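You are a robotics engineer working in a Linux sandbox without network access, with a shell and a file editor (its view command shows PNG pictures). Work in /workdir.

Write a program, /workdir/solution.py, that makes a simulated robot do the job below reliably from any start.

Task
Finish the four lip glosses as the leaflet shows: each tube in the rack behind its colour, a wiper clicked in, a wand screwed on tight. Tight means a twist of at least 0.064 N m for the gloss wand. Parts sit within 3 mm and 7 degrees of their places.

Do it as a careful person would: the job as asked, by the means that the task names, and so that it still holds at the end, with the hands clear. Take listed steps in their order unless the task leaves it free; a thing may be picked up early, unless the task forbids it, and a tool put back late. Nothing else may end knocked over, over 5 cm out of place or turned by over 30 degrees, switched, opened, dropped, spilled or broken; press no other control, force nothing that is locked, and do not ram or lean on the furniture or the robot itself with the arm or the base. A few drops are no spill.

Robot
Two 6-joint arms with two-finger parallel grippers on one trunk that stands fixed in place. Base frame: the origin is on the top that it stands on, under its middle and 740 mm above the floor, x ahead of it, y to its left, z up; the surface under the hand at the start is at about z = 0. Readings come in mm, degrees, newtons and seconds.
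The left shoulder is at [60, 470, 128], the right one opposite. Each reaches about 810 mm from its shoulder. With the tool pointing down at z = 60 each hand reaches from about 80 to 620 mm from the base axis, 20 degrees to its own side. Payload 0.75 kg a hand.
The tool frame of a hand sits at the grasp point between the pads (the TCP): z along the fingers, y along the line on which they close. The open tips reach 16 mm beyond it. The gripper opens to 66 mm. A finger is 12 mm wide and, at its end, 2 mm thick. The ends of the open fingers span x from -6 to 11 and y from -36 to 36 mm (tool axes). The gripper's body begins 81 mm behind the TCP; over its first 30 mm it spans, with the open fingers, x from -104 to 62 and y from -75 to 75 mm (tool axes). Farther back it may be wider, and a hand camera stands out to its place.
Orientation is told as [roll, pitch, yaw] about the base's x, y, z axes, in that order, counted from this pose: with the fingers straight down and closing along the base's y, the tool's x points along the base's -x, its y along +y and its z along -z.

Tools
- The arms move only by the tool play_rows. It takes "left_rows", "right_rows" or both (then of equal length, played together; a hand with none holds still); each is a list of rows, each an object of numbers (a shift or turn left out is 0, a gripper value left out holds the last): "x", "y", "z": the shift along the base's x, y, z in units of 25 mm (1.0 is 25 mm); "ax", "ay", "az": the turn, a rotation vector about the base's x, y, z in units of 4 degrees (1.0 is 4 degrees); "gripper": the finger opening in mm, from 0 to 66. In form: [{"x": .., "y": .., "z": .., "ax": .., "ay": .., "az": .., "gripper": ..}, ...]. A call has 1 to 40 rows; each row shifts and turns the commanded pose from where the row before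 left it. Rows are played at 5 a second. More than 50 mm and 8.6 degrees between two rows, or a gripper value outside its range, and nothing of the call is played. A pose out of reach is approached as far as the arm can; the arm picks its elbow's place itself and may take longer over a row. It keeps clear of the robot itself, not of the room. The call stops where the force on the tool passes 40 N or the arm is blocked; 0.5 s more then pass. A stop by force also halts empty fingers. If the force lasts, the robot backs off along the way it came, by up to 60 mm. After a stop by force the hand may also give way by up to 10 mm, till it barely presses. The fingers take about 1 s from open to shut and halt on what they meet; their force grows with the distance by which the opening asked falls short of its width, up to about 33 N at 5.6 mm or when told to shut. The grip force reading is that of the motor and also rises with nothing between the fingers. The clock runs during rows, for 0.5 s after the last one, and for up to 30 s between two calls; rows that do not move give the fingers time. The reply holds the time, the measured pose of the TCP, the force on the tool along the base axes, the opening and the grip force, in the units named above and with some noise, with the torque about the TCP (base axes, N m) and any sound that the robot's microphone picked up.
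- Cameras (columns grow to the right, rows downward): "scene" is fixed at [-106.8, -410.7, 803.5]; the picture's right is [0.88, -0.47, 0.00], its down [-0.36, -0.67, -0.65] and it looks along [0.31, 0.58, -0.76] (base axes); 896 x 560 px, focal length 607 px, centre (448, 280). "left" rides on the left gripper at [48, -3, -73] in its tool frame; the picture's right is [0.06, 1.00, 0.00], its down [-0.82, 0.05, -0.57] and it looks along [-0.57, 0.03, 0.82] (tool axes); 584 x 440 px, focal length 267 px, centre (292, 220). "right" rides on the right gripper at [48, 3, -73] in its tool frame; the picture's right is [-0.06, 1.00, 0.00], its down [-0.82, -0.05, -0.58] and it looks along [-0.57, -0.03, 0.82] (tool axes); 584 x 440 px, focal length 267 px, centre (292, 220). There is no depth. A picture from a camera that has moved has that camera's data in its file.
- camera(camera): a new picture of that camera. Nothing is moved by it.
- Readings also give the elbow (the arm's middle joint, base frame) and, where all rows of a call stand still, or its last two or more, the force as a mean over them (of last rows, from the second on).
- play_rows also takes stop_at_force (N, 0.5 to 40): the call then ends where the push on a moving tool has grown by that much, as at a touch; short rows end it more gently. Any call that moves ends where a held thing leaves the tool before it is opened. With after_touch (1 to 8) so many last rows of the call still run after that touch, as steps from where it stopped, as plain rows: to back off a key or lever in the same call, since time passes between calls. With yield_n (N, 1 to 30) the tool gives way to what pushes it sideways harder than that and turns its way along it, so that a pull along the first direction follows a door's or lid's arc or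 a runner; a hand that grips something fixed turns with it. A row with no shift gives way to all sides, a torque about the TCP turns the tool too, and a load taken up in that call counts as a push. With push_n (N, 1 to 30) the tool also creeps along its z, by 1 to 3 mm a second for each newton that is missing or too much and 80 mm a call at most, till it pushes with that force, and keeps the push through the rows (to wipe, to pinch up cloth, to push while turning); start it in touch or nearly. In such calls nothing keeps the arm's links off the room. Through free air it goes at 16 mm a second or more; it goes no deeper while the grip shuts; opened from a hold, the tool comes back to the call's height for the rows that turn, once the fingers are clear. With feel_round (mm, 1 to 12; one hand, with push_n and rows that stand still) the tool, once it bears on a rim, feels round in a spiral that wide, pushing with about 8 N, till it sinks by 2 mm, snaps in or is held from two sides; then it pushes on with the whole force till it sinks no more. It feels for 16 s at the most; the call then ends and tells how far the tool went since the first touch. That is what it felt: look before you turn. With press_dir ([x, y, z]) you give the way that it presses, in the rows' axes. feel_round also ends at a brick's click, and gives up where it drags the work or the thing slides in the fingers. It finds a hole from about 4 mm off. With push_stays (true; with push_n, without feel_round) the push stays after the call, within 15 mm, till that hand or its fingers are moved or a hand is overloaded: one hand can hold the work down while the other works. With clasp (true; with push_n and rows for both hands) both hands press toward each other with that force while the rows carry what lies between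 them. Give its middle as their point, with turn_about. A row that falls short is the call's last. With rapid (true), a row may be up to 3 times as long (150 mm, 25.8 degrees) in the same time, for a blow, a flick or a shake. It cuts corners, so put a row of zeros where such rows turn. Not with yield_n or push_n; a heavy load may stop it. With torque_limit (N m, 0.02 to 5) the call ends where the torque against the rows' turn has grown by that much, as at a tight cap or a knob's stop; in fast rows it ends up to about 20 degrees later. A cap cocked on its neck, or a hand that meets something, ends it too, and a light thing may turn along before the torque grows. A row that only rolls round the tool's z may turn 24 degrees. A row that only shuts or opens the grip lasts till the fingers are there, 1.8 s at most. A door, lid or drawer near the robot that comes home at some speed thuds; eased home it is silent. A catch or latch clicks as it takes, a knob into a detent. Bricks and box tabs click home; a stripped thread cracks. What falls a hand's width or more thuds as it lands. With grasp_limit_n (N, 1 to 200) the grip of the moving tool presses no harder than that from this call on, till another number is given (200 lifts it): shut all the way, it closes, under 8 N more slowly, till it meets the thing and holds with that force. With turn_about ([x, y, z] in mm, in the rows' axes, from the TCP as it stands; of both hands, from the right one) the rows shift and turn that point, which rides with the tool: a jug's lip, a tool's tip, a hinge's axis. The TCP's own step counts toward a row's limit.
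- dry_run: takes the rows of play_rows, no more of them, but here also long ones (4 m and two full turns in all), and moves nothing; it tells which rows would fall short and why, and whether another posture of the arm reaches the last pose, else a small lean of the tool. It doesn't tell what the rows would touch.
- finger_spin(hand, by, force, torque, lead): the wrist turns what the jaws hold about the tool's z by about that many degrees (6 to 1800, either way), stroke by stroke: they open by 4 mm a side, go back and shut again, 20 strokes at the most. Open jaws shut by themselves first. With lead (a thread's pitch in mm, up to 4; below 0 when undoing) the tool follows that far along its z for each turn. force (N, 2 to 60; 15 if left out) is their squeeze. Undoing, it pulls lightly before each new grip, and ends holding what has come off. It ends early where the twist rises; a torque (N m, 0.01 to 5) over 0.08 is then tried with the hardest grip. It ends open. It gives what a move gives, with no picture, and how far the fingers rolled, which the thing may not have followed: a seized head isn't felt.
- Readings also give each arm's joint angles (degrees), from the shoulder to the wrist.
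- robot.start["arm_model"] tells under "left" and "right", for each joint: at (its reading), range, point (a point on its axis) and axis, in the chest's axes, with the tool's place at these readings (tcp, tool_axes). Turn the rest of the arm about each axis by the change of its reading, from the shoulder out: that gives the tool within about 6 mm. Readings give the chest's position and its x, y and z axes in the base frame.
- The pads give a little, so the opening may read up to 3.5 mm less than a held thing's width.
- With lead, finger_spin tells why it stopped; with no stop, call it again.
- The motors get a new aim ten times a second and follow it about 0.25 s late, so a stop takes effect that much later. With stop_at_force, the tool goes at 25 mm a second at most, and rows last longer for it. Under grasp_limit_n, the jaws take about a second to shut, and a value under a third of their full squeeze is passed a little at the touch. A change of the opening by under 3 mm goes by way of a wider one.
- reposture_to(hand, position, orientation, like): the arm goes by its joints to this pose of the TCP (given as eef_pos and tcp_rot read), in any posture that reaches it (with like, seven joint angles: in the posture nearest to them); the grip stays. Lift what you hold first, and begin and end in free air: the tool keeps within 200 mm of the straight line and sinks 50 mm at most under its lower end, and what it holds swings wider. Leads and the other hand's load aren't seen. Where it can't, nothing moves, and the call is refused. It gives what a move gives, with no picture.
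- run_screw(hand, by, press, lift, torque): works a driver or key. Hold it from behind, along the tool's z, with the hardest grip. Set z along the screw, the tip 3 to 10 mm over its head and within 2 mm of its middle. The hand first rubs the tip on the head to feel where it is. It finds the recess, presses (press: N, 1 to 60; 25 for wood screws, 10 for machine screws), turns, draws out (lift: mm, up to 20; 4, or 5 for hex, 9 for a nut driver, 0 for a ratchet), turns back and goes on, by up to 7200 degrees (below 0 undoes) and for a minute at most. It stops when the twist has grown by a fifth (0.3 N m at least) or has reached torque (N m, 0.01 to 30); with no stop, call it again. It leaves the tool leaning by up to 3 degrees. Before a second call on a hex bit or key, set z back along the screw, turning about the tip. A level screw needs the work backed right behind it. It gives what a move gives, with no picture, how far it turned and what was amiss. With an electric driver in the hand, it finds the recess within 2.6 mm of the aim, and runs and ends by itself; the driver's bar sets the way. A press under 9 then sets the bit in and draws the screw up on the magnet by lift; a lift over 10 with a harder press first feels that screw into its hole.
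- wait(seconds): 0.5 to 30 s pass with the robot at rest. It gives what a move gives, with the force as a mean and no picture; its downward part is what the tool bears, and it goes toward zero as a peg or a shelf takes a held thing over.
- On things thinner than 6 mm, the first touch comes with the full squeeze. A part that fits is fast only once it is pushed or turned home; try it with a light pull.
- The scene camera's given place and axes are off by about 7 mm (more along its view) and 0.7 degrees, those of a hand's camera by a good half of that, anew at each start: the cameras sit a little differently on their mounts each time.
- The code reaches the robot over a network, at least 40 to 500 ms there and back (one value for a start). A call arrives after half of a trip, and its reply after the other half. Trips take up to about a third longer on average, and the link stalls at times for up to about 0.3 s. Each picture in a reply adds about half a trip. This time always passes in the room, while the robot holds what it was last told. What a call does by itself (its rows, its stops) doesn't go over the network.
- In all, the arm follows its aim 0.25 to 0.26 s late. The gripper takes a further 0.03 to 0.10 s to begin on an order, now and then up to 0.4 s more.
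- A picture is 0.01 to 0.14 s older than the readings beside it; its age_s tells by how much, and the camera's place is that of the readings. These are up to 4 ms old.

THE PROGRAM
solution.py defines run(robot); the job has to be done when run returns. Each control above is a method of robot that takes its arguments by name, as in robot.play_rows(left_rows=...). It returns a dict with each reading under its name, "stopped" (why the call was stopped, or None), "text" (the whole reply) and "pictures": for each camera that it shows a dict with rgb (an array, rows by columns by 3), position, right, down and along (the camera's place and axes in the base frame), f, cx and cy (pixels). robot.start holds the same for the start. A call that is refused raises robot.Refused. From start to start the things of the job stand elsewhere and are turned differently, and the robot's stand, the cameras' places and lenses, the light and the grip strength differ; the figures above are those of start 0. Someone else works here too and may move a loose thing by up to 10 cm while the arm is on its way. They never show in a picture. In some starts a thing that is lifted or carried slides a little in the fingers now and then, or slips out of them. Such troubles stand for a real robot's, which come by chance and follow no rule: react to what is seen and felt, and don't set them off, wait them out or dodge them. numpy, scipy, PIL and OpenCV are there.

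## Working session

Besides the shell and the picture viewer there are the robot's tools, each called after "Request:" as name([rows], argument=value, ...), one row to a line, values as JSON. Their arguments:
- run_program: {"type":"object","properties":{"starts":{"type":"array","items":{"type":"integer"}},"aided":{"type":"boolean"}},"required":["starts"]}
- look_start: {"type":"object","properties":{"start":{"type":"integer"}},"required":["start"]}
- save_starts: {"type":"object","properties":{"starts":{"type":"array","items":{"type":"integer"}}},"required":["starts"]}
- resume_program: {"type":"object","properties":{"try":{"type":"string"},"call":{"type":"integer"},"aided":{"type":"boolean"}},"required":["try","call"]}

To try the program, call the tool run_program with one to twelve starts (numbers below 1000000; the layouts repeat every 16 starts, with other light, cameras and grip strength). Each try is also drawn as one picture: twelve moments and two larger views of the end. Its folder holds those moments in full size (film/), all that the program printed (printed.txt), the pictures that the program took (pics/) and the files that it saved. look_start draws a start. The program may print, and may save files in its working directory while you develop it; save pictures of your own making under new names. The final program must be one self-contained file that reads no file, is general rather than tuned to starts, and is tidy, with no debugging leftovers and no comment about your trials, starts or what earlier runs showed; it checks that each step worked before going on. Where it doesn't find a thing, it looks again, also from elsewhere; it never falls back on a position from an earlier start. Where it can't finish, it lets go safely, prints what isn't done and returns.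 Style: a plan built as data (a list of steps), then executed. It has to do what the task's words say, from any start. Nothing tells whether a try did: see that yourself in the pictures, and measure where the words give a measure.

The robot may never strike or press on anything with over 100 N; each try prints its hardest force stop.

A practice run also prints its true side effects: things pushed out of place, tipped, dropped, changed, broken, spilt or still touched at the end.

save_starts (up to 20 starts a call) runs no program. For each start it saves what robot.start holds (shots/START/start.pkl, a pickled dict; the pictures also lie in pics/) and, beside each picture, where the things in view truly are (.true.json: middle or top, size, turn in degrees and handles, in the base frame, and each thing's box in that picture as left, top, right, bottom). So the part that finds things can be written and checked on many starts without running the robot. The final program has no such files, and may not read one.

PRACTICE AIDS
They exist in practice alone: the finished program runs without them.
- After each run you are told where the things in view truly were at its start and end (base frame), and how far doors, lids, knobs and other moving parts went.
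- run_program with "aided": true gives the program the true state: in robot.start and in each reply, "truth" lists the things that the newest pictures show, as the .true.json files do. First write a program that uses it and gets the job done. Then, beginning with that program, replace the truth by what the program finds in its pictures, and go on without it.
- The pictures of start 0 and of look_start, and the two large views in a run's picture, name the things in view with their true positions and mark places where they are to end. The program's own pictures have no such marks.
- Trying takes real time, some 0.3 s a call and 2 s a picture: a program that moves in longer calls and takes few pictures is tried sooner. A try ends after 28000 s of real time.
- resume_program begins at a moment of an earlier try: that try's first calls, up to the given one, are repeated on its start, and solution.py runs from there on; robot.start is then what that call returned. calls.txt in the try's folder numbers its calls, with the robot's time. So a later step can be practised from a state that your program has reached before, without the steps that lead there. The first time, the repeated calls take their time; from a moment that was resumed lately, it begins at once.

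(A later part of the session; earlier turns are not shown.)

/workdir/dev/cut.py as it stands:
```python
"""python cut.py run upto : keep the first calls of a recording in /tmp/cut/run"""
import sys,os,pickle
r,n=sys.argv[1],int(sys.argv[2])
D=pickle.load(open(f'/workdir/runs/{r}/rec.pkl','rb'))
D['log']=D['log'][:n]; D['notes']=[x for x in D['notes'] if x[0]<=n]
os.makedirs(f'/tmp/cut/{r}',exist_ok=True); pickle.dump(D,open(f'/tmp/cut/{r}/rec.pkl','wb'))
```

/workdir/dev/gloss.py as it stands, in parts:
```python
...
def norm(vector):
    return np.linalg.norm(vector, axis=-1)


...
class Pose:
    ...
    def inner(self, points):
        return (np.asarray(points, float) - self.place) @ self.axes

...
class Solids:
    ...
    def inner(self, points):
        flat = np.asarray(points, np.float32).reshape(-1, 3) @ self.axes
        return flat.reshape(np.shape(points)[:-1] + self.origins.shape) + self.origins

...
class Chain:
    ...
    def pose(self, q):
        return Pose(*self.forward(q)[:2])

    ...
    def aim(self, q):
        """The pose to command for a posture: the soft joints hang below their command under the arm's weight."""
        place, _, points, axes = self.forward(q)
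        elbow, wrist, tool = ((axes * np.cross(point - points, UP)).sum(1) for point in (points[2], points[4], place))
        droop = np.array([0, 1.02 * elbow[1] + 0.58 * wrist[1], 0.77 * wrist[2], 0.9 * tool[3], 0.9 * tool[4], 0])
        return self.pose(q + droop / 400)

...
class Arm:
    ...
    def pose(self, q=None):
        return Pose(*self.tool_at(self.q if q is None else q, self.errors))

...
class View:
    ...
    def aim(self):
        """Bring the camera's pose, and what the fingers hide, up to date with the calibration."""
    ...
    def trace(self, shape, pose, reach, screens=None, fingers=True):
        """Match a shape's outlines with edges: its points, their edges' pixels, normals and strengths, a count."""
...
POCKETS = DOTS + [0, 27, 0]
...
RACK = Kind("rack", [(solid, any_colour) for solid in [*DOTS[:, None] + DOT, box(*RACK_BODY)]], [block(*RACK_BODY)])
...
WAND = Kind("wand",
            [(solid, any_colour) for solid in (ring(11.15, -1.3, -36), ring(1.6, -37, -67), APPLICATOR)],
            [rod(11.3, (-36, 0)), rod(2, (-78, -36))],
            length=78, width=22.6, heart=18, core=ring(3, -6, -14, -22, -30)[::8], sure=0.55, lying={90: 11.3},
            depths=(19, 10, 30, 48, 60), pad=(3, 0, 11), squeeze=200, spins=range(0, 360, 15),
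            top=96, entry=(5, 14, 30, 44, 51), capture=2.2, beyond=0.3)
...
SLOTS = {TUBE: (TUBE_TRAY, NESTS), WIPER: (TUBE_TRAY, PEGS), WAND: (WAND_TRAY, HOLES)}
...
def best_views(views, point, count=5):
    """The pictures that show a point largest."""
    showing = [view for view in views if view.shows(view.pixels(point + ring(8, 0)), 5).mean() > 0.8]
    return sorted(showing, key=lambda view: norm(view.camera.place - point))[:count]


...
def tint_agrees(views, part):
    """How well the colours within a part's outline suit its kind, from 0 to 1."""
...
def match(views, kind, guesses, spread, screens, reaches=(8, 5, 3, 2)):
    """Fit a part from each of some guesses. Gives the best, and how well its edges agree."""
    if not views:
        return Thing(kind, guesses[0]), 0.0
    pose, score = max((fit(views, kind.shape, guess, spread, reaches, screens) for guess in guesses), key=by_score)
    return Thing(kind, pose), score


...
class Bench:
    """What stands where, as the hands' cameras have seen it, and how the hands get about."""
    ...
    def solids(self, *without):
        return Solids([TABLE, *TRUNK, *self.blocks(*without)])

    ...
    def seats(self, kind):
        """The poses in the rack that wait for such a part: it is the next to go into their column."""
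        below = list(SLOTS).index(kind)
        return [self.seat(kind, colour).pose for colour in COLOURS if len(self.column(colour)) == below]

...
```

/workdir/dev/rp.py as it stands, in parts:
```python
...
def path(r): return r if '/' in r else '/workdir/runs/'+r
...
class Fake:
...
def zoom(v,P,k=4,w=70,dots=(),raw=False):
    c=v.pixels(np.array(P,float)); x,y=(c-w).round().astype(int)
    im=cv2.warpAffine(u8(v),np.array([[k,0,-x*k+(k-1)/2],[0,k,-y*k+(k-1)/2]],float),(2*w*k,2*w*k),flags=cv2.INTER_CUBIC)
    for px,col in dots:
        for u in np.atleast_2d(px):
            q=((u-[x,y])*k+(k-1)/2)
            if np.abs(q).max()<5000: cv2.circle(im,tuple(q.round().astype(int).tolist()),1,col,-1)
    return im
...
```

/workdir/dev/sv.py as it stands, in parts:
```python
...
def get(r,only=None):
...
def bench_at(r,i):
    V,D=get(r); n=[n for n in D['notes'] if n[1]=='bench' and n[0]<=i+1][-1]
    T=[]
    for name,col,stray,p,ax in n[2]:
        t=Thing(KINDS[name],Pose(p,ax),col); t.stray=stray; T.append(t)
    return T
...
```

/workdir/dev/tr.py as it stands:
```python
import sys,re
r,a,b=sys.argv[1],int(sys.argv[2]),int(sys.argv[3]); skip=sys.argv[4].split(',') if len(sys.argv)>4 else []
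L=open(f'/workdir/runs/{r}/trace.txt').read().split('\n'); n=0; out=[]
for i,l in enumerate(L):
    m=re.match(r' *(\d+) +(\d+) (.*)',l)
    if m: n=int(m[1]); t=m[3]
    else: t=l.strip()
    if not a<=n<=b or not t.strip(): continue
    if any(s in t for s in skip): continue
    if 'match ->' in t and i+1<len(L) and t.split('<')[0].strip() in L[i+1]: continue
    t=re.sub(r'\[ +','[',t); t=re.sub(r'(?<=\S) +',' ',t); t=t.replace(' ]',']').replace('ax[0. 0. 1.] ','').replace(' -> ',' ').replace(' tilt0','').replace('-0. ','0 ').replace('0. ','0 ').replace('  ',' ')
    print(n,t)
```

View /tmp/s.png

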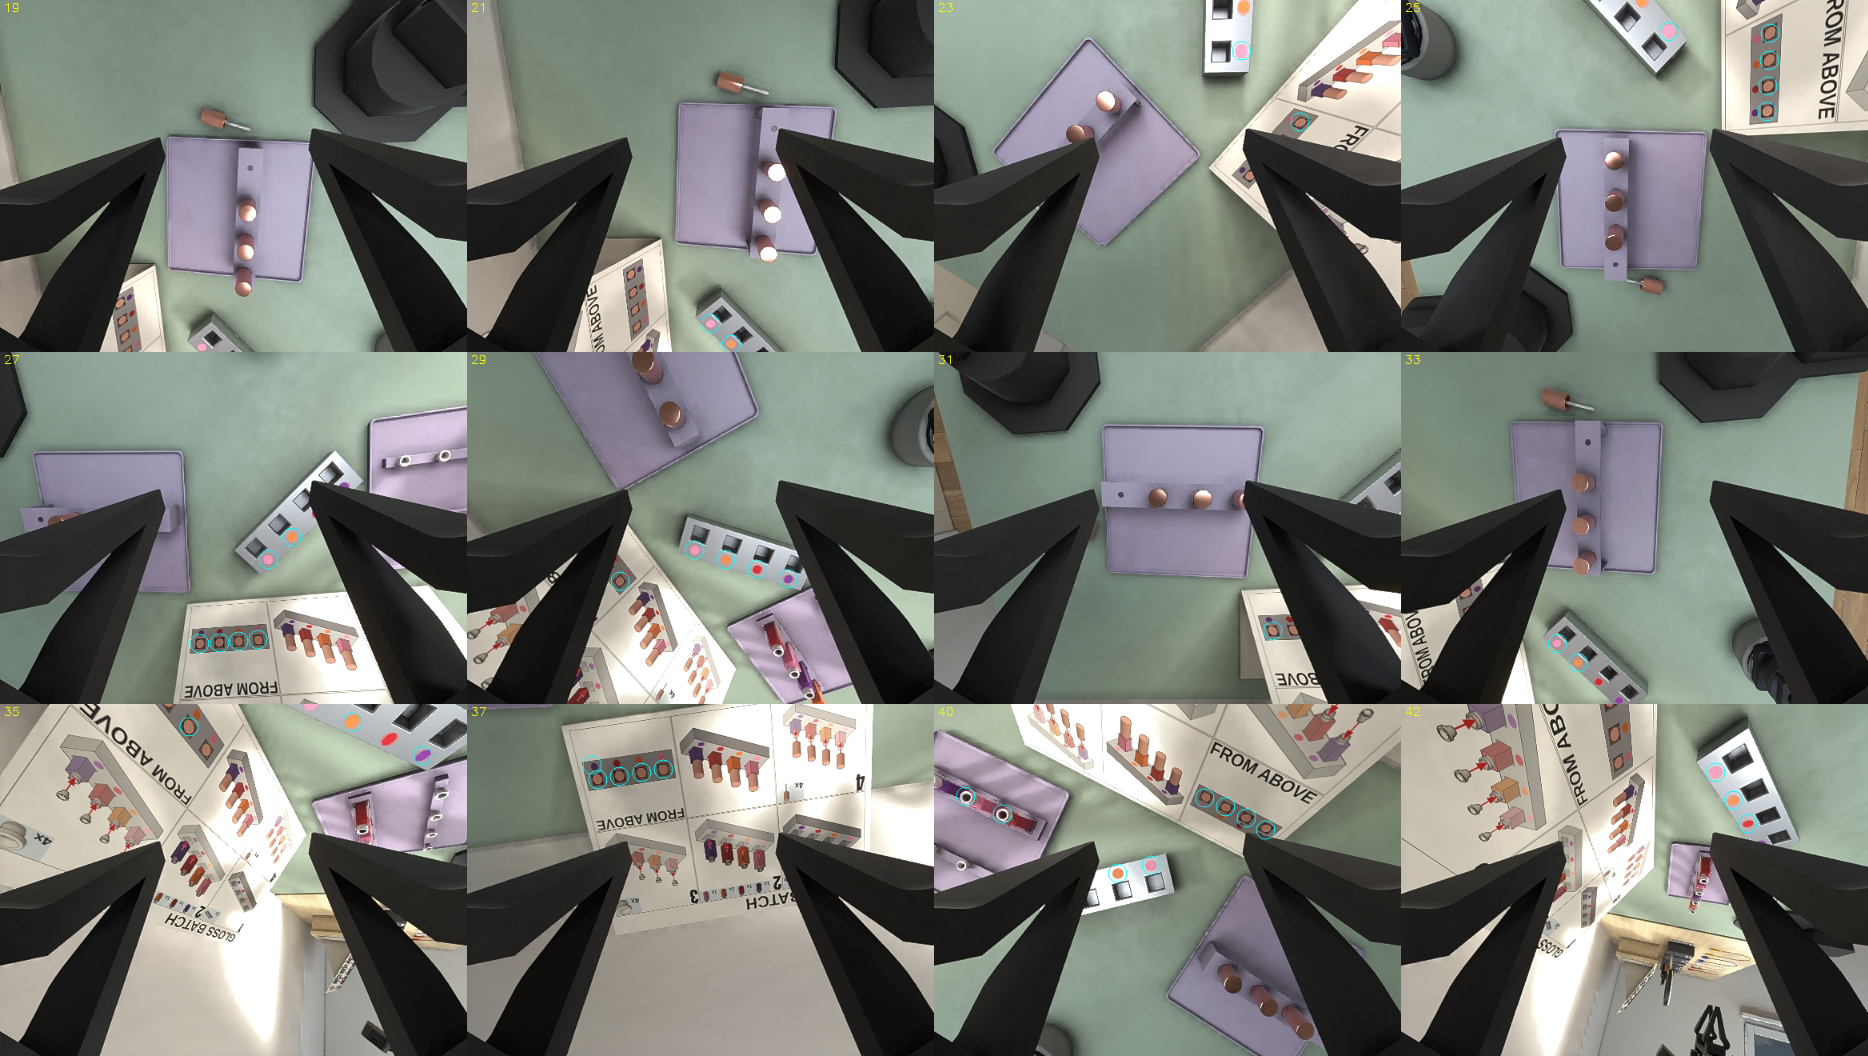

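```bash
cd /workdir/dev; export OMP_NUM_THREADS=1; python tr.py 025_start109 330 900 'settle,grip,check_load,see_rack,see_seat,match view' | cut -c1-170 | grep -v wand | grep -v '<wiper' | head -90
```

```text
333  let_in False off [-0.3 0.7 15.3]
352  let_in True off [0.4 -0.3 -0.1]
354  release <tube orange [291.2 -1.2 62.1] ax[0 0.01 1.] err[-12.6 -6.3 -2.4]>
356  match view355 <tube [291.4 -2.4 64.2] err[-12.6 -7.4 -0.3]> 0.70
356 mount tube red
356  choose_grasp cost 3.2 left <tube red [316.2 182.4 63.1] err[-8.8 -7.6 -1.4]> lean -0 spin 0 n1 open 33
356  take cost 3.2 left <tube red [316.2 182.4 63.1] err[-8.8 -7.6 -1.4]> lean -0 spin 0 n1 open 33
358   match view357 <tube [316.5 182.3 63.3] err[-8.5 -7.7 -1.2]> 0.64
360   match view359 <tube [316.7 182.9 64.3] err[-8.3 -7.1 -0.2]> 0.56
366   call left STOP None f[-1.7, 1.7, -4.2] heard thud
366   FAULT dropped tube [316. 182. 158.]
366  take RAISED Trouble('the left arm was stopped: the held thing left the tool')
366  let_go left
369   release <tube red [315.9 185.3 170.1] ax[0 0 1.] err[-22. 24.4 120.6] tilt90>
369 mount RAISED Trouble('the left arm was stopped: the held thing left the tool')
369 survey 0
402  examine tube [316. 185.4 18.1]
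410   match_stray [<tube [297.2 151.8 21.] ax[-0.57 -0.81 0.1] err[-23.9 14.7 -2.1] tilt90> 0.01]
410   match_stray [<tube [366. 160.7 21.5] ax[1. 0.05 0.02] err[-1.5 -1.7 1.] tilt90> 0.61]
410   match_stray [<tube [366.4 160.7 22.] ax[1. 0.05 0.03] err[-1.1 -1.7 1.1] tilt90> 0.61]
410  examine 3 views, last loose <tube [366. 160.7 21.5] ax[1. 0.05 0.02] err[-1.5 -1.7 1.] tilt90>
418  examine 3 views, last loose <tube [366. 160.7 21.5] ax[1. 0.05 0.02] err[-1.5 -1.7 1.] tilt90>
442 survey 
442 <rack [293.4 29.5 0.] err[-0.6 -1.5 -0.5]>
442 <tube tray [275.1 268.3 0.] ax[0 0 1.] err[-1.9 -1.7 2.5]>
442 <leaflet [436. 51. 0.] err[-99. 3. -119.5]>
442 <tube purple [318.6 297.2 63.5] err[-2.4 -0.8 -1.]>
442 <tube red [366. 160.7 21.5] ax[1. 0.05 0.02] err[-1.5 -1.7 1.] tilt90> stray
442 [-1.31 -0.01 -0.49 2.91 1.51 0.39 0.15 0.06 0 -0.3 -1.22 -1.46 -4.57 0.01 0.16 -0.1]
442 [1.24 -0.16 0.36 -2.56 -1.89 0.79 0.35 -0.15 0 0.3 -1.91 -0.78 2.65 0.17 0.18 0.11]
442 mount tube red
442   take cost 2.5 left <tube red [366. 160.7 21.5] ax[1. 0.05 0.02] err[-1.5 -1.7 1.] tilt90> lean 90 spin 0 n1 open 33
445    match view444 <tube [367.6 158.9 20.9] ax[1. 0.04 0.02] err[0.2 -3.3 0.4] tilt90> 0.60
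447    match view446 <tube [367. 158.8 22.7] ax[1. 0.04 0.02] err[-0.4 -3.3 2.2] tilt90> 0.72
456   let_go left
457    set_down left
466     let_in True off [-0.4 -0.4 -0.1]
468    release <tube red [85.1 134.4 11.5] ax[0.87 0.5 -0.] err[1.6 -0.4 0.6] tilt90>
468   examine tube [54. 116.3 11.6]
474    match_stray [<tube [20.6 96.2 11.8] ax[-0.86 -0.5 0.02] err[-11.9 -9. 0.3] tilt90> 0.58]
474   examine 3 views, last loose <tube [20.6 96.2 11.8] ax[-0.86 -0.5 0.02] err[-11.9 -9. 0.3] tilt90>
474   take cost 4.5 left <tube [20.6 96.2 11.8] ax[-0.86 -0.5 0.02] err[-11.9 -9. 0.3] tilt90> lean -105 spin 180 n1 open 33
477    match view476 <tube [21.1 97. 11.] ax[-0.87 -0.5 0.02] err[-11.4 -8.3 -0.5] tilt90> 0.91
479    match view478 <tube [21.4 97.1 9.7] ax[-0.86 -0.5 0.02] err[-11.1 -8.1 -1.8] tilt90> 0.87
486   let_go left
487    set_down left
497     let_in True off [-0.3 -0.1 0.9]
499    release <tube [70.2 199.9 11.3] ax[-1. -0.01 0.] err[-13.3 -1.9 0.3] tilt90>
499   examine tube [106.2 200.2 11.3]
505    match_stray [<tube [69.9 201.9 14.8] ax[-1. 0.02 0.05] err[-13.6 -0.8 2.3] tilt90> 0.58]
505   examine 3 views, last loose <tube [69.9 201.9 14.8] ax[-1. 0.02 0.05] err[-13.6 -0.8 2.3] tilt90>
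505  choose_grasp cost 14.7 left <tube [69.9 201.9 14.8] ax[-1. 0.02 0.05] err[-13.6 -0.8 2.3] tilt90> lean 55 spin 0 n1 open 33
505  take cost 14.7 left <tube [69.9 201.9 14.8] ax[-1. 0.02 0.05] err[-13.6 -0.8 2.3] tilt90> lean 55 spin 0 n1 open 33
507   match view506 <tube [69.2 201.9 14.7] ax[-1. 0.02 0.05] err[-14.4 -0.7 2.2] tilt90> 0.63
509   match view508 <tube [69.3 201.8 13.3] ax[-1. 0.02 0.05] err[-14.2 -0.6 0.8] tilt90> 0.60
515  find_seat left red
526  let_in False off [-0.5 -0.6 11.9]
539  let_in False off [0.3 0.3 23.3]
551  let_in False off [-0.5 0.4 23.2]
560  let_in False off [0.5 -0.1 23.7]
570  let_in False off [-0.6 0.1 24.5]
578  let_in False off [0.2 -0.8 23.2]
589  let_in False off [-1.1 -0.1 15.5]
602  let_in False off [0.7 -1.2 12.1]
618  let_in False off [1.1 -0.3 24.]
628  let_in False off [1.9 0.8 11.8]
638  let_in False off [-0.5 0 24.3]
648  let_in False off [-1.2 -2.1 11.7]
661  let_in False off [0.8 -0.3 25.]
671  let_in False off [0.6 -0.7 12.]
671  let_go left
672   set_down left
683    let_in False off [-0.2 -2.6 11.6]
695    let_in False off [-1.1 -0.9 11.4]
706    let_in False off [-1. -0.9 11.4]
718    let_in False off [0.3 -2.6 11.7]
728    let_in False off [-1. -0.4 11.6]
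740    let_in False off [-0.8 -0.4 11.5]
752    let_in False off [-1.2 -0.7 11.9]
762    let_in False off [-1.1 -1.7 11.6]
775    let_in False off [-0.1 -2.3 11.6]
785    let_in False off [-0.9 -1.8 11.5]
796    let_in False off [-0.7 -2.3 11.5]
811    let_in False off [-0.7 -1.7 11.8]
826    let_in False off [-1.2 -0.8 11.6]
840    let_in False off [0.3 -3.1 11.8]
840   set_down RAISED Trouble('the tube does not go into its place')
842   release <tube [60.9 119.4 70.8] ax[0.01 0.01 1.] err[-2.5 -1.8 11.3] tilt180>
842  let_go RAISED Trouble('the tube does not go into its place')
842 mount RAISED Trouble('the tube does not go into its place')
```

```bash
cd /workdir/dev; for s in 108 114 113 111 148 119; do echo == $s; cut -c1-150 ../runs/025_start$s/printed.txt | uniq -c; grep -n 'FAULT' ../runs/025_start$s/trace.txt | cut -c1-120; done
```

```text
== 108
      1 orange, stand the tube in the rack: the left arm was stopped: the held thing left the tool
      1 pink, set a wiper in the neck: the left arm was stopped: the held thing left the tool
      1 purple, set a wand in the tube: the right arm was stopped: the held thing left the tool
      5 purple, set a wand in the tube: no wand for the purple gloss is in the pictures
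      1 Not done: purple, set a wand in the tube
      1 Not done: purple, screw the wand tight
      1 real 3170 cpu 270 robot 2449 calls 1148
1:   0      0 FAULT plan {'tube': (1, 3, 1), 'wiper': (0, 3, 1), 'wand': (3, 3, 1)}
66: 115    242     FAULT dropped tube [174. -15. 120.]
206: 332    647     FAULT dropped wiper [186. -37. 110.]
478: 756   1305     FAULT dropped wand [294.  75. 159.]
== 114
      1 orange, stand the tube in the rack: the left arm was stopped: the held thing left the tool
      5 orange, stand the tube in the rack: no tube for the orange gloss is in the pictures
      1 pink, set a wiper in the neck: the left arm was stopped: the held thing left the tool
      1 red, set a wand in the tube: the right arm was stopped: the held thing left the tool
      1 Not done: orange, stand the tube in the rack
      1 Not done: orange, set a wiper in the neck
      1 Not done: orange, click the wiper in
      1 Not done: orange, set a wand in the tube
      1 Not done: orange, screw the wand tight
      1 real 3517 cpu 347 robot 2885 calls 1031
1:   0      0 FAULT plan {'tube': (1, 2, 1), 'wiper': (0, 2, 0.4), 'wand': (1, 3, 1)}
80:  97    266     FAULT dropped tube [268.  24. 160.]
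424: 516   1580     FAULT dropped wiper [260. 126. 142.]
585: 738   2084     FAULT dropped wand [205.  55. 158.]
== 113
      1 pink, stand the tube in the rack: the left arm was stopped: the held thing left the tool
      3 pink, stand the tube in the rack: no tube for the pink gloss is in the pictures
      1 orange, set a wiper in the neck: the left arm was stopped: the held thing left the tool
      1 red, set a wand in the tube: the right arm was stopped: the held thing left the tool
      1 All four glosses are finished.
      1 real 3741 cpu 364 robot 2874 calls 1296
1:   0      0 FAULT plan {'tube': (0, 3, 1), 'wiper': (2, 1, 0.6), 'wand': (3, 2, 1)}
54:  89    247     FAULT dropped tube [148. -14. 115.]
722: 661   1554     FAULT dropped wiper [ 17. 200.  88.]
988: 956   2106     FAULT dropped wand [195.  36. 185.]
== 111
      1 orange, stand the tube in the rack: the left arm was stopped: the held thing left the tool
      1 orange, stand the tube in the rack: need at least one array to concatenate
      1 purple, set a wiper in the neck: the left arm was stopped: the held thing left the tool
      1 purple, set a wand in the tube: the right arm was stopped: the held thing left the tool
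      1 All four glosses are finished.
      1 real 2591 cpu 165 robot 1951 calls 950
1:   0      0 FAULT plan {'tube': (1, 2, 0.4), 'wiper': (3, 1, 1), 'wand': (3, 2, 0.7)}
76: 150    276     FAULT dropped tube [351. 192. 174.]
300: 504    950     FAULT dropped wiper [235. 392. 138.]
436: 698   1326     FAULT dropped wand [ 311. -133.  196.]
== 148
      1 0 Trouble('the fingers shut to 0.0 mm, not on the wand')
      1 1 IndexError('list index out of range')
      1 2 IndexError('list index out of range')
      1 3 IndexError('list index out of range')
      1 4 IndexError('list index out of range')
      1 5 IndexError('list index out of range')
      1 6 IndexError('list index out of range')
      1 real 991 cpu 103 robot 789 calls 301
== 119
      1 5 Trouble('the fingers shut to 11.9 mm, not on the wand')
      1 real 1899 cpu 216 robot 1468 calls 658
```

```bash
cd /workdir/dev; export OMP_NUM_THREADS=1; python tr.py 025_start108 750 900 'settle,grip,check_load,see_rack,see_seat,match view' | cut -c1-170 | head -70
```

```text
752  find_seat right purple
756   FAULT dropped wand [294. 75. 159.]
756  let_go right
759   release <wand [295.1 75.9 165.8] ax[0.01 0 1.] err[-2.3 0.8 69.8]>
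759 mount RAISED Trouble('the right arm was stopped: the held thing left the tool')
759 survey 0
793  match_stray [<wand [293.3 77.1 104.9] ax[-0.02 -0.05 1.] err[-2.9 4. 8.9]> 0.52]
793  match_stray [<wand [300.6 86.6 84.3] ax[0.52 0.83 0.21] err[19.4 16.3 19.1]> 0.42]
793  match_stray [<wand [292.1 60.9 77.4] ax[-0.08 -1. 0.01] err[-1.6 24.8 20.1]> 0.35]
793  match_stray [<wand [185.7 -556.7 90.7] ax[0 -1. 0.] err[-2.3 -481.7 33.7]> 0.00]
793  match_stray [<wand [166.3 -566. 80.] ax[0 -1. 0.] err[-21.7 -491. 23.]> 0.00]
793  match_stray [<wand [299.9 25.1 54.6] ax[0.01 -1. 0.09] err[2.6 -11.1 -6.]> 0.04]
793  examine wand [293.7 78. 86.9]
801   match_stray [<wand [293.2 74.7 105.] ax[0.01 -0.01 1.] err[-4.1 -0.1 9.]> 0.32]
801  examine 3 views, last loose 
801  match_stray [<wand [293.4 74.4 105.] ax[0.02 -0.02 1.] err[-4.3 0 9.]> 0.39]
801  match_stray [<wand [282.9 36.4 44.9] ax[0.49 0.84 0.21] err[2.7 -34.6 -20.2]> 0.26]
801  match_stray [<wand [254.6 5. 49.8] ax[0.49 0.82 0.28] err[11.3 -28.1 -18.2]> 0.28]
801  match_stray [<wand [218.2 -60.4 37.6] ax[0.81 -0.59 -0.06] err[-1.4 -1.6 -16.9]> 0.13]
801  match_stray [<wand [307.2 61.6 67.3] ax[1. -0.05 -0.07] err[7.4 25.5 13.2]> 0.10]
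801  match_stray [<wand [185.7 -556.7 90.7] ax[0 -1. 0.] err[-2.3 -481.7 33.7]> 0.00]
801 survey 
801 <rack [244.9 13.4 0.] err[-3.1 0.4 -0.5]>
801 <tube tray [270.1 277.4 0.] ax[0 0 1.] err[-3.9 0.4 2.5]>
801 <wand tray [297.3 -238.4 0.] ax[0 0 1.] err[-2.7 0.6 -14.5]>
801 <leaflet [460.1 -65.9 0.] err[-98.9 7.1 -119.5]>
801 [-0.21 -0.62 0.72 0.1 0.33 -1.06 0.2 0.03 0 -0.85 1.95 -2.98 1.08 -0.12 0.04 0.29]
801 [0.32 -0.07 -0.24 -0.73 0.8 -1.65 0.06 0.19 0 0.85 1.59 2.99 -0.67 -0.17 0.3 0.22]
801 mount wand purple
801  choose_grasp RAISED Trouble('no wand for the purple gloss is in the pictures')
801 mount RAISED Trouble('no wand for the purple gloss is in the pictures')
801 survey 20
834  match_stray [<wand [292. 74.5 104.6] ax[-0.07 -0.07 1.] err[-2.2 2.1 8.8]> 0.54]
834  match_stray [<wand [294.1 78. 102.9] ax[0.05 0.24 0.97] err[-4.9 -6.4 8.1]> 0.55]
834   match view831 <wand [122.5 -541. 95.3] ax[-0.9 0.33 -0.27] err[-30.3 -517.9 49.]> 0.22
834  match_stray [<wand [155.2 -552. 95.2] ax[0.89 -0.31 -0.32] err[-67.6 -503.7 50.7]> 0.73]
834   match view831 <wand [120.1 -548.8 89.2] ax[-0.9 0.42 -0.14] err[-32.9 -529.1 37.7]> 0.23
834  match_stray [<wand [152.5 -558.4 88.4] ax[0.9 -0.31 -0.32] err[-70.5 -510.4 43.9]> 0.88]
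834  match_stray [<wand [304.4 93.8 80.2] ax[0.5 0.86 0.12] err[-12.2 -14.6 18.5]> 0.39]
834  match_stray [<wand [309.1 48.6 49.9] ax[0.9 0.4 -0.16] err[12.9 -5. -0.9]> 0.08]
834  examine wand [136.3 -552.9 94.2]
841   match_stray [<wand [137.3 -568.1 102.1] ax[0.05 -0.98 0.22] err[-52.7 -494. 36.7]> 0.01]
841  examine 3 views, last loose 
841  examine wand [293.1 73.6 85.4]
849   match_stray [<wand [293.8 74.5 109.] ax[0.02 0 1.] err[-4. -0.4 13.]> 0.34]
849  examine 3 views, last loose 
849  match_stray [<wand [293.6 74. 105.] ax[0.01 -0.03 1.] err[-3.9 0.2 9.]> 0.36]
849  match_stray [<wand [256.8 9.3 37.9] ax[-0.87 -0.5 -0.03] err[29.5 -9.2 -17.8]> 0.21]
849  match_stray [<wand [252.1 -11.3 40.7] ax[0.87 0.48 0.1] err[30 6. -20.1]> 0.10]
849  match_stray [<wand [306.9 61.3 66.1] ax[1. 0.02 -0.02] err[6.9 22.4 9.8]> 0.13]
849  match_stray [<wand [203.9 -63.2 40.8] ax[-0.43 -0.9 0.1] err[-3.5 -29.1 -20.1]> 0.29]
849   match view840 <wand [62.5 -574.3 80.8] ax[-0.23 0.96 0.15] err[-116.4 -575.8 17.9]> 0.26
849  match_stray [<wand [68.7 -608. 83.] ax[0.2 -0.96 0.21] err[-127. -534.7 17.7]> 0.43]
849  examine wand [65.2 -590.8 79.2]
857   match_stray [<wand [67.2 -612. 88.3] ax[0.02 -0.98 0.21] err[-121.5 -537.9 23.2]> 0.00]
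857  examine 3 views, last loose 
857 survey 
857 <rack [245. 13.4 0.] err[-3. 0.4 -0.5]>
857 <tube tray [270 277.3 0.] ax[0 0 1.] err[-4. 0.3 2.5]>
857 <wand tray [297.3 -238.1 0.] ax[0 0 1.] err[-2.7 0.9 -14.5]>
857 <leaflet [460.1 -65.9 0.] >
857 [-0.22 -0.61 0.72 0.1 0.33 -1.06 0.19 0.04 0 -0.91 1.95 -2.96 1.09 -0.12 0.04 0.3]
857 [0.32 -0.11 -0.2 -0.74 0.79 -1.67 0.09 0.16 0 0.91 1.57 3.02 -0.6 -0.16 0.3 0.23]
857 mount wand purple
857  choose_grasp RAISED Trouble('no wand for the purple gloss is in the pictures')
857 mount RAISED Trouble('no wand for the purple gloss is in the pictures')
857 survey -20
891  match_stray [<wand [291.8 75.5 103.4] ax[0.02 0.2 0.98] err[-6. -7.4 8.2]> 0.56]
891  match_stray [<wand [290.6 36.2 70.6] ax[-0.05 -0.97 0.25] err[-4.6 -1. 3.8]> 0.15]
891  match_stray [<wand [293.1 75.1 103.9] ax[-0.08 -0.15 0.99] err[-0.9 5.9 8.5]> 0.54]
```

```bash
cd /workdir/dev; export OMP_NUM_THREADS=1; python tr.py 025_start114 95 215 'settle,grip,check_load,see_rack,see_seat,match view,<wiper,<wand' | cut -c1-170 | head -70
```

```text
95  find_seat left orange
97   call left STOP None f[-1.4, 3.2, -0.2] heard thud
97   FAULT dropped tube [268. 24. 160.]
97  find_seat RAISED Trouble('the left arm was stopped: the held thing left the tool')
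97  let_go left
100   release <tube orange [269.7 26.3 172.5] ax[0 0 1.] err[-15.2 5.2 102.] tilt51>
100 mount RAISED Trouble('the left arm was stopped: the held thing left the tool')
100 survey 0
133  examine tube [269.8 26.2 32.5]
141   match_stray [<tube [308.3 4.2 44.9] ax[0.87 -0.48 0.14] err[-2.3 -2.7 -0.3] tilt51> 0.41]
141  match_stray [<tube [256.2 -354.3 35.5] ax[0.06 0.2 -0.98] err[-65.5 -363.2 29.3]> 0.40]
141  match_stray [<tube [255.8 -354.5 35.8] ax[0.05 0.19 -0.98] err[-65.6 -363.2 29.7]> 0.39]
141  match_stray [<tube [256.1 -353.9 35.5] ax[0.06 0.21 -0.98] err[-65.6 -363.2 29.3]> 0.40]
141  match_stray [<tube [253.9 -351.9 36.3] ax[0 0.25 -0.97] err[-66. -362.3 29.8]> 0.44]
141  match_stray [<tube [248.5 -356.7 62.7] ax[-0.21 0.1 0.97] err[-65.4 -362.6 -1.]> 0.20]
141  match_stray [<tube [307.9 4.7 48.2] ax[0.85 -0.48 0.21] err[-2.3 -2.3 0.9] tilt51> 0.47]
141  examine tube [277.2 21.8 40.5]
147   match_stray [<tube [308.9 5.2 45.7] ax[0.87 -0.47 0.16] err[-1.8 -2. -0.] tilt51> 0.39]
147   match_stray [<tube [308.4 6.9 52.7] ax[0.84 -0.44 0.31] err[-1.5 -1. 2.7] tilt51> 0.40]
147   match_stray [<tube [311.3 4.3 38.7] ax[0.88 -0.47 0.02] err[0.3 -2.8 -2.7] tilt51> 0.40]
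147  examine tube [254.1 -361. 71.1]
155   match_stray [<tube [254. -357.9 37.] ax[0 0.12 -0.99] err[-66. -364.4 31.3]> 0.27]
155   match_stray [<tube [248.9 -368. 125.9] ax[-0.06 -0.06 1.] err[-69.4 -369.3 61.5]> 0.01]
155   match_stray [<tube [293.7 -383.8 61.7] ax[0.85 -0.52 0.05] err[-51.4 -371.4 25.2]> 0.12]
155  match_stray [<tube [310.8 3.5 37.9] ax[0.87 -0.49 -0.] err[0.1 -3.1 -3.] tilt51> 0.40]
155  match_stray [<tube [276.1 9.4 44.8] ax[-0.13 -0.98 0.14] err[-5.1 17.3 -0.4] tilt51> 0.01]
155  match_stray [<tube [254.3 -358.1 37.1] ax[0.01 0.11 -0.99] err[-65.9 -364.4 31.4]> 0.27]
155  match_stray [<tube [211.2 92. 37.8] ax[-0.88 0.48 -0.01] err[-47.9 56.9 -2.9] tilt51> 0.03]
155  match_stray [<tube [368. 9. 37.1] ax[0.89 -0.45 -0.04] err[21.6 19.3 3.3]> 0.02]
155  match_stray [<tube [156.1 123. 37.3] ax[-0.88 0.47 -0.01] err[-102.9 88. -3.5] tilt51> 0.04]
155  examine wand [254.4 -361.9 72.9]
161 survey 
161 <rack [252.7 46.2 0.] err[-2.3 -0.8 -0.5]>
161 <tube tray [299.3 275.2 0.] ax[0 0 1.] err[-0.7 -0.8 2.5]>
161 <leaflet [464.1 5.9 0.] >
161 <tube red [341.5 192.6 62.7] err[-0.5 -1.4 -1.8]>
161 <tube purple [345.2 300.6 62.4] err[0.2 -1.4 -2.1]>
161 [1.59 0.3 -0.3 -3.63 -0.26 1.38 0.18 0.02 0 -1.89 -2.25 -1.13 3.63 0.2 -0.01 -0.23]
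161 [0.22 0.9 -0.85 -2.28 2.73 -4.21 -0.33 0.18 0 1.89 3.73 0.05 -1.83 -0.26 0.05 -0.39]
161 mount tube orange
161  choose_grasp RAISED Trouble('no tube for the orange gloss is in the pictures')
161 mount RAISED Trouble('no tube for the orange gloss is in the pictures')
161 survey 20
195  match_stray [<tube [257. -354.2 35.7] ax[0.08 0.2 -0.98] err[-65.3 -363.1 29.5]> 0.43]
195  match_stray [<tube [256.4 -354.1 34.8] ax[0.06 0.21 -0.97] err[-65.5 -363.4 28.5]> 0.45]
195  match_stray [<tube [256.4 -354. 34.7] ax[0.06 0.22 -0.97] err[-65.5 -363.4 28.5]> 0.45]
195  match_stray [<tube [300.4 -9.6 40.9] ax[0.65 -0.76 0.06] err[-3.7 -8.1 -1.9] tilt51> 0.47]
195  match_stray [<tube [256.1 -353.9 34.4] ax[0.06 0.22 -0.97] err[-65.5 -363.4 28.1]> 0.45]
195  match_stray [<tube [308. 6.5 57.4] ax[0.77 -0.5 0.4] err[0.3 0.1 4.5] tilt51> 0.54]
195  examine tube [280.3 24.4 42.8]
203   match_stray [<tube [308.6 4.2 35.2] ax[0.86 -0.49 -0.14] err[-1.8 -2.3 -1.7] tilt51> 0.38]
203   match_stray [<tube [308.2 3.3 35.9] ax[0.86 -0.5 -0.11] err[-2.1 -2.9 -1.7] tilt51> 0.37]
203   match_stray [<tube [279.9 8.8 43.7] ax[-0.03 -0.99 0.12] err[-4.1 17.1 -0.8] tilt51> 0.01]
203  examine tube [254.1 -361.8 69.8]
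211   match_stray [<tube [254.1 -358.2 37.] ax[0.01 0.1 -0.99] err[-66.2 -364.2 31.4]> 0.26]
211   match_stray [<tube [254.5 -358.3 36.5] ax[0.02 0.09 -1.] err[-66.2 -364.1 30.9]> 0.26]
211   match_stray [<tube [255.7 -360.7 39.] ax[0.06 0.03 -1.] err[-66.1 -364.5 33.5]> 0.25]
211  match_stray [<tube [308.5 3.7 35.6] ax[0.86 -0.5 -0.12] err[-1.7 -2.6 -1.9] tilt51> 0.43]
211  match_stray [<tube [273.9 8.7 45.9] ax[-0.17 -0.97 0.16] err[-6.1 16.4 0.] tilt51> 0.02]
211  match_stray [<tube [254.3 -358.2 37.1] ax[0.01 0.1 -0.99] err[-66.1 -364.2 31.4]> 0.26]
211  match_stray [<tube [272.8 57. 39.1] ax[0.87 -0.49 0.02] err[-37.9 50.5 -2.6] tilt51> 0.03]
211  match_stray [<tube [299.9 2.7 33.7] ax[-0.7 -0.68 -0.19] err[0.7 19.9 4.2]> 0.03]
211  match_stray [<tube [156.5 122. 37.2] ax[-0.87 0.49 -0.03] err[-102.8 86.6 -3.] tilt51> 0.03]
211  examine wand [254.5 -361.8 73.2]
```

```bash
cd /workdir/dev; export OMP_NUM_THREADS=1; for s in 108:900 114:300 113:420 111:300 148:200 109:1200; do timeout 200 python cut.py 025_start${s%:*} ${s#*:}; done; cat > /tmp/a.py <<'EOF'
import sys; sys.path.insert(0,'/workdir/dev')
from sv import *
ims=[]
for r,a,b,P in (('108',794,801,(294,75,80)),('114',134,147,(282,20,41))):
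    V,D=get('/tmp/cut/025_start'+r,set(range(a,b+1)))
    for i,v in V.items():
        if a<=i<=b: ims.append(np.ascontiguousarray(zoom(v,P,2,110))); cv2.putText(ims[-1],r+':'+str(i),(4,14),0,.5,(255,255,0))
while len(ims)%3: ims.append(0*ims[0])
cv2.imwrite('/tmp/s.png',np.vstack([np.hstack(ims[i:i+3]) for i in range(0,len(ims),3)])[...,::-1])
EOF
timeout 300 python /tmp/a.py | tail -65
```

```text
(no output)
```

View /tmp/s.png

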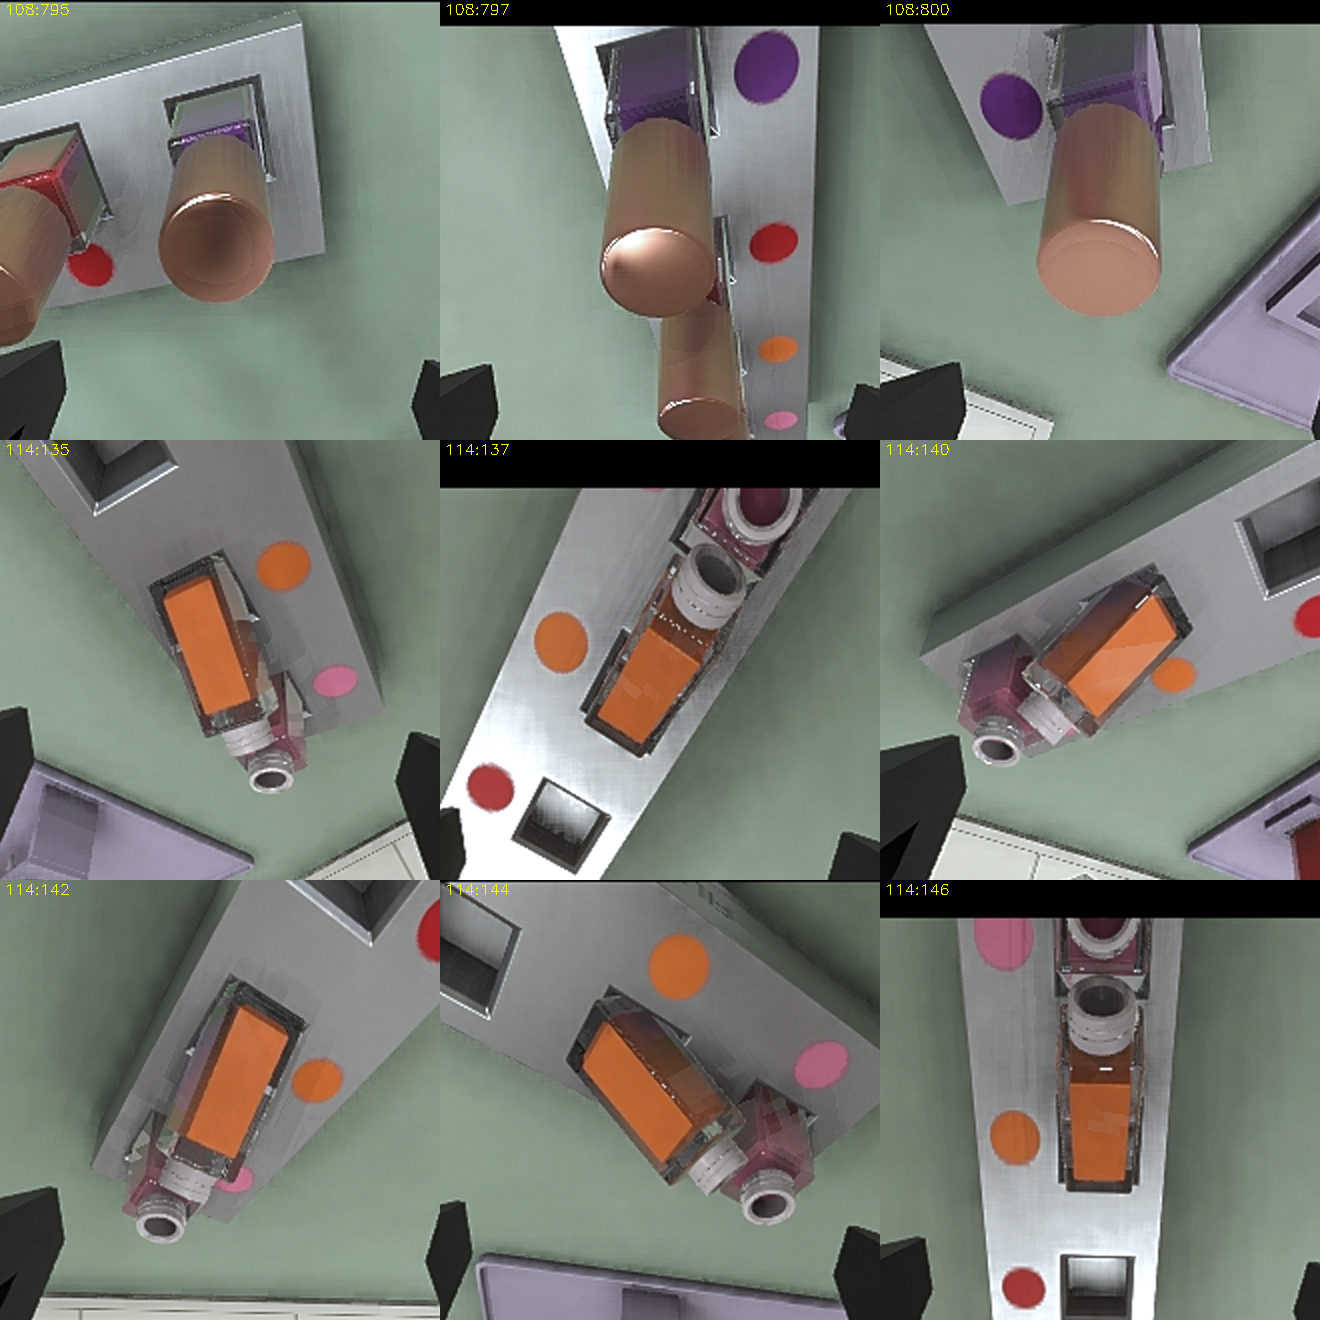

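```bash
cd /workdir/dev; export OMP_NUM_THREADS=1; cat > bn.py <<'EOF'
from sv import *
def bench(r,i,only):
    V,D=get(r,only); B=Bench(Fake(D)); T=bench_at(r,i)
    n=[n for n in D['notes'] if n[1]=='bench' and n[0]<=i+1][-1]
    for a,e in zip(B.arms,n[3]): a.errors=e
    for t in T:
        if t.kind in SLOTS:
            if not t.stray and t.colour and norm(B.fixtures[RACK].pose.inner(t.pose.place)[:2]-POCKETS[:,:2]).min()<3: B.mounted[t.kind,t.colour]=t
            else: B.loose.append(t)
        else: B.fixtures[t.kind]=t
    B.order=['pink','orange','red','purple']
    for v in V.values():
        v.arm.errors=B.arms[v.arm.name=='right'].errors; v.aim()
    return B,V,D
EOF
cat > /tmp/a.py <<'EOF'
import sys; sys.path.insert(0,'/workdir/dev')
from bn import *
B,V,D=bench('/tmp/cut/025_start108',801,set(range(759,802)))
print([(k[0].name,k[1]) for k in B.mounted],B.seats(WAND)[0].place)
for vs in ([V[i] for i in (795,797,800)],[V[i] for i in V if 759<i<794]):
    s=B.seats(WAND)[0]; vs=best_views(vs,s.place)
    p,sc=match(vs,WAND,[s],[2.5,2.5,1,0,0,0],B.solids(),(6,4,2)); print([v.i for v in vs],p.pose.place,sc,tint_agrees(vs,p))
    for v in vs:
        t=v.trace(WAND.shape,p.pose,2,B.solids()); print(len(t[0]),t[4],t[3].sum())
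EOF
timeout 300 python /tmp/a.py | tail -65
```

```text
[('tube', 'pink'), ('tube', 'orange'), ('tube', 'red'), ('tube', 'purple'), ('wiper', 'pink'), ('wiper', 'orange'), ('wiper', 'red'), ('wiper', 'purple'), ('wand', 'pink'), ('wand', 'orange'), ('wand', 'red')] [293.1   75.36  96.  ]
[800, 795, 797] [293.06  74.79  96.74] 0.7657385094662593 1
108 108 106.45058941841125
87 87 84.84918764659336
100 100 96.22760438919067
[771, 767, 769, 765, 788] [292.99  74.6   95.36] 0.7695176819109086 1
33 33 32.85447127478463
37 37 36.79087202889579
31 31 30.840007850102015
38 38 37.96675491333008
37 37 36.51890162059239
```

```bash
cd /workdir/dev; export OMP_NUM_THREADS=1; python tr.py 025_start113 86 420 'settle,grip,check_load,see_rack,see_seat,match view,<wiper,<wand,tray,leaflet' | cut -c1-170 | awk '!/ 0\.[01][0-9]\]$/' | head -80
```

```text
89   FAULT dropped tube [148. -14. 115.]
89  let_go left
92   release <tube pink [146.6 -11.7 126.9] ax[0 -0.01 1.] err[25.7 44.5 75.4] tilt120>
92 mount RAISED Trouble('the left arm was stopped: the held thing left the tool')
92 survey 0
125  examine tube [146.7 -11.5 30.9]
132  examine tube [123.9 -51.6 25.2]
138  examine tube [138.4 -30.5 16.8]
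144  examine wand [137.8 -30.7 13.8]
150  examine wiper [177.1 253. 13.3]
158  examine wiper [196.6 413.9 12.3]
164 survey 
164 <rack [198.8 55.2 0.] err[1.8 0.2 -0.5]>
164 <tube red [295.4 259.9 63.1] err[2.4 -1.1 -1.4]>
164 <tube purple [306.6 367.4 63.7] err[2.6 -1.6 -0.8]>
164 <tube orange [312.4 421. 63.9] err[3.4 -1. -0.6]>
164 [-0.89 -0.08 -0.99 1.17 1.17 -3.73 0.15 0.71 0 -0.42 6.98 -0.41 -5.71 -0.25 0.14 -0.44]
164 mount tube pink
164  choose_grasp RAISED Trouble('no tube for the pink gloss is in the pictures')
164 mount RAISED Trouble('no tube for the pink gloss is in the pictures')
164 survey 20
197  examine tube [121.3 -51.7 21.2]
203  examine wand [138.1 -29.6 14.3]
209  examine wiper [177.4 252.6 13.7]
217  examine wiper [196.3 413.5 12.7]
223 survey 
223 <rack [199. 55.1 0.] err[2. 0.1 -0.5]>
223 <tube red [295.5 259.7 63.2] err[2.5 -1.3 -1.3]>
223 <tube orange [312.4 420.8 63.9] err[3.4 -1.2 -0.6]>
223 <tube purple [306.7 367.3 63.5] err[2.7 -1.7 -1.]>
223 [0.52 -0.22 -0.23 -0.24 -1. 0.41 0.27 -0.03 0 0.4 -4.96 -2.72 1.07 -0.11 -0.01 0.1]
223 [-0.88 0.07 -1.05 1.15 1.2 -3.71 0.06 0.7 0 -0.4 6.99 -0.44 -5.64 -0.26 0.12 -0.46]
223 mount tube pink
223  choose_grasp RAISED Trouble('no tube for the pink gloss is in the pictures')
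223 mount RAISED Trouble('no tube for the pink gloss is in the pictures')
223 survey -20
256  examine tube [123. -52.1 22.2]
263  examine wand [138.3 -29.6 14.1]
269  examine wiper [177.4 252.6 13.4]
277  examine wiper [196.6 413.3 12.6]
283 survey 
283 <rack [198.7 55. 0.] err[1.7 0 -0.5]>
283 <tube red [295.3 259.7 63.] err[2.3 -1.3 -1.5]>
283 <tube purple [306.6 367.1 63.3] err[2.6 -1.9 -1.2]>
283 <tube orange [312.3 420.9 63.5] err[3.3 -1.1 -1.]>
283 [-0.87 -0.04 -0.82 1.17 1.19 -3.68 0.12 0.47 0 -0.35 7.01 -0.47 -5.57 -0.27 0.1 -0.46]
283 mount tube pink
283  choose_grasp RAISED Trouble('no tube for the pink gloss is in the pictures')
283 mount RAISED Trouble('no tube for the pink gloss is in the pictures')
283 survey 10
316  examine tube [122.5 -48.7 23.4]
322  examine 3 views, last loose <tube [111.3 -86.9 5.9] ax[-0.31 -0.88 -0.35] err[-0.7 -4.8 -5.8] tilt120>
322  examine wand [138.4 -30 14.6]
328  examine 3 views, last loose <tube [111.3 -86.9 5.9] ax[-0.31 -0.88 -0.35] err[-0.7 -4.8 -5.8] tilt120>
328  examine wiper [177.2 252.3 13.5]
336  examine wiper [196.3 413.4 12.7]
342 survey 
342 <rack [198.7 55. 0.] err[1.7 0 -0.5]>
342 <tube red [295.4 259.5 63.] err[2.4 -1.5 -1.5]>
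342 <tube orange [312.7 420.7 63.4] err[3.7 -1.3 -1.1]>
342 <tube purple [306.8 367. 63.3] err[2.8 -2. -1.2]>
342 [-0.87 -0.04 -0.81 1.16 1.21 -3.66 0.12 0.44 0 -0.29 6.99 -0.51 -5.46 -0.28 0.09 -0.48]
342 mount tube pink
342   take cost 3.7 right <tube pink [111.3 -86.9 5.9] ax[-0.31 -0.88 -0.35] err[-0.7 -4.8 -5.8] tilt120> lean -105 spin 180 n1 open 33
345    match view344 <tube [113.3 -81.9 6.] ax[-0.31 -0.88 -0.35] err[1.6 0.1 -5.7] tilt120> 0.68
347    match view346 <tube [112.6 -82.1 7.9] ax[-0.32 -0.88 -0.35] err[0.9 0 -3.8] tilt120> 0.74
352   let_go right
353    set_down right
365     let_in True off [0.5 0.7 0.4]
367    release <tube pink [50 -119.3 10.8] ax[1. 0 0.] err[2.5 1.8 -0.2] tilt90>
367   examine tube [14. -119.2 10.8]
373   examine 3 views, last loose <tube [48. -120.4 14.] ax[1. 0 -0.02] err[0.5 0.6 3.5] tilt90>
373  choose_grasp cost 12.7 right <tube [48. -120.4 14.] ax[1. 0 -0.02] err[0.5 0.6 3.5] tilt90> lean 55 spin 0 n1 open 33
373  take cost 12.7 right <tube [48. -120.4 14.] ax[1. 0 -0.02] err[0.5 0.6 3.5] tilt90> lean 55 spin 0 n1 open 33
375   match view374 <tube [48.7 -120.7 13.7] ax[1. 0 -0.02] err[1.2 0.2 3.1] tilt90> 0.93
377   match view376 <tube [48.9 -120.3 12.] ax[1. 0 -0.02] err[1.4 0.7 1.4] tilt90> 0.79
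381  find_seat right pink
394  let_in False off [1. 1.5 12.3]
404  let_in False off [1. 0.8 20.]
419  let_in False off [0.2 2.3 15.5]
```

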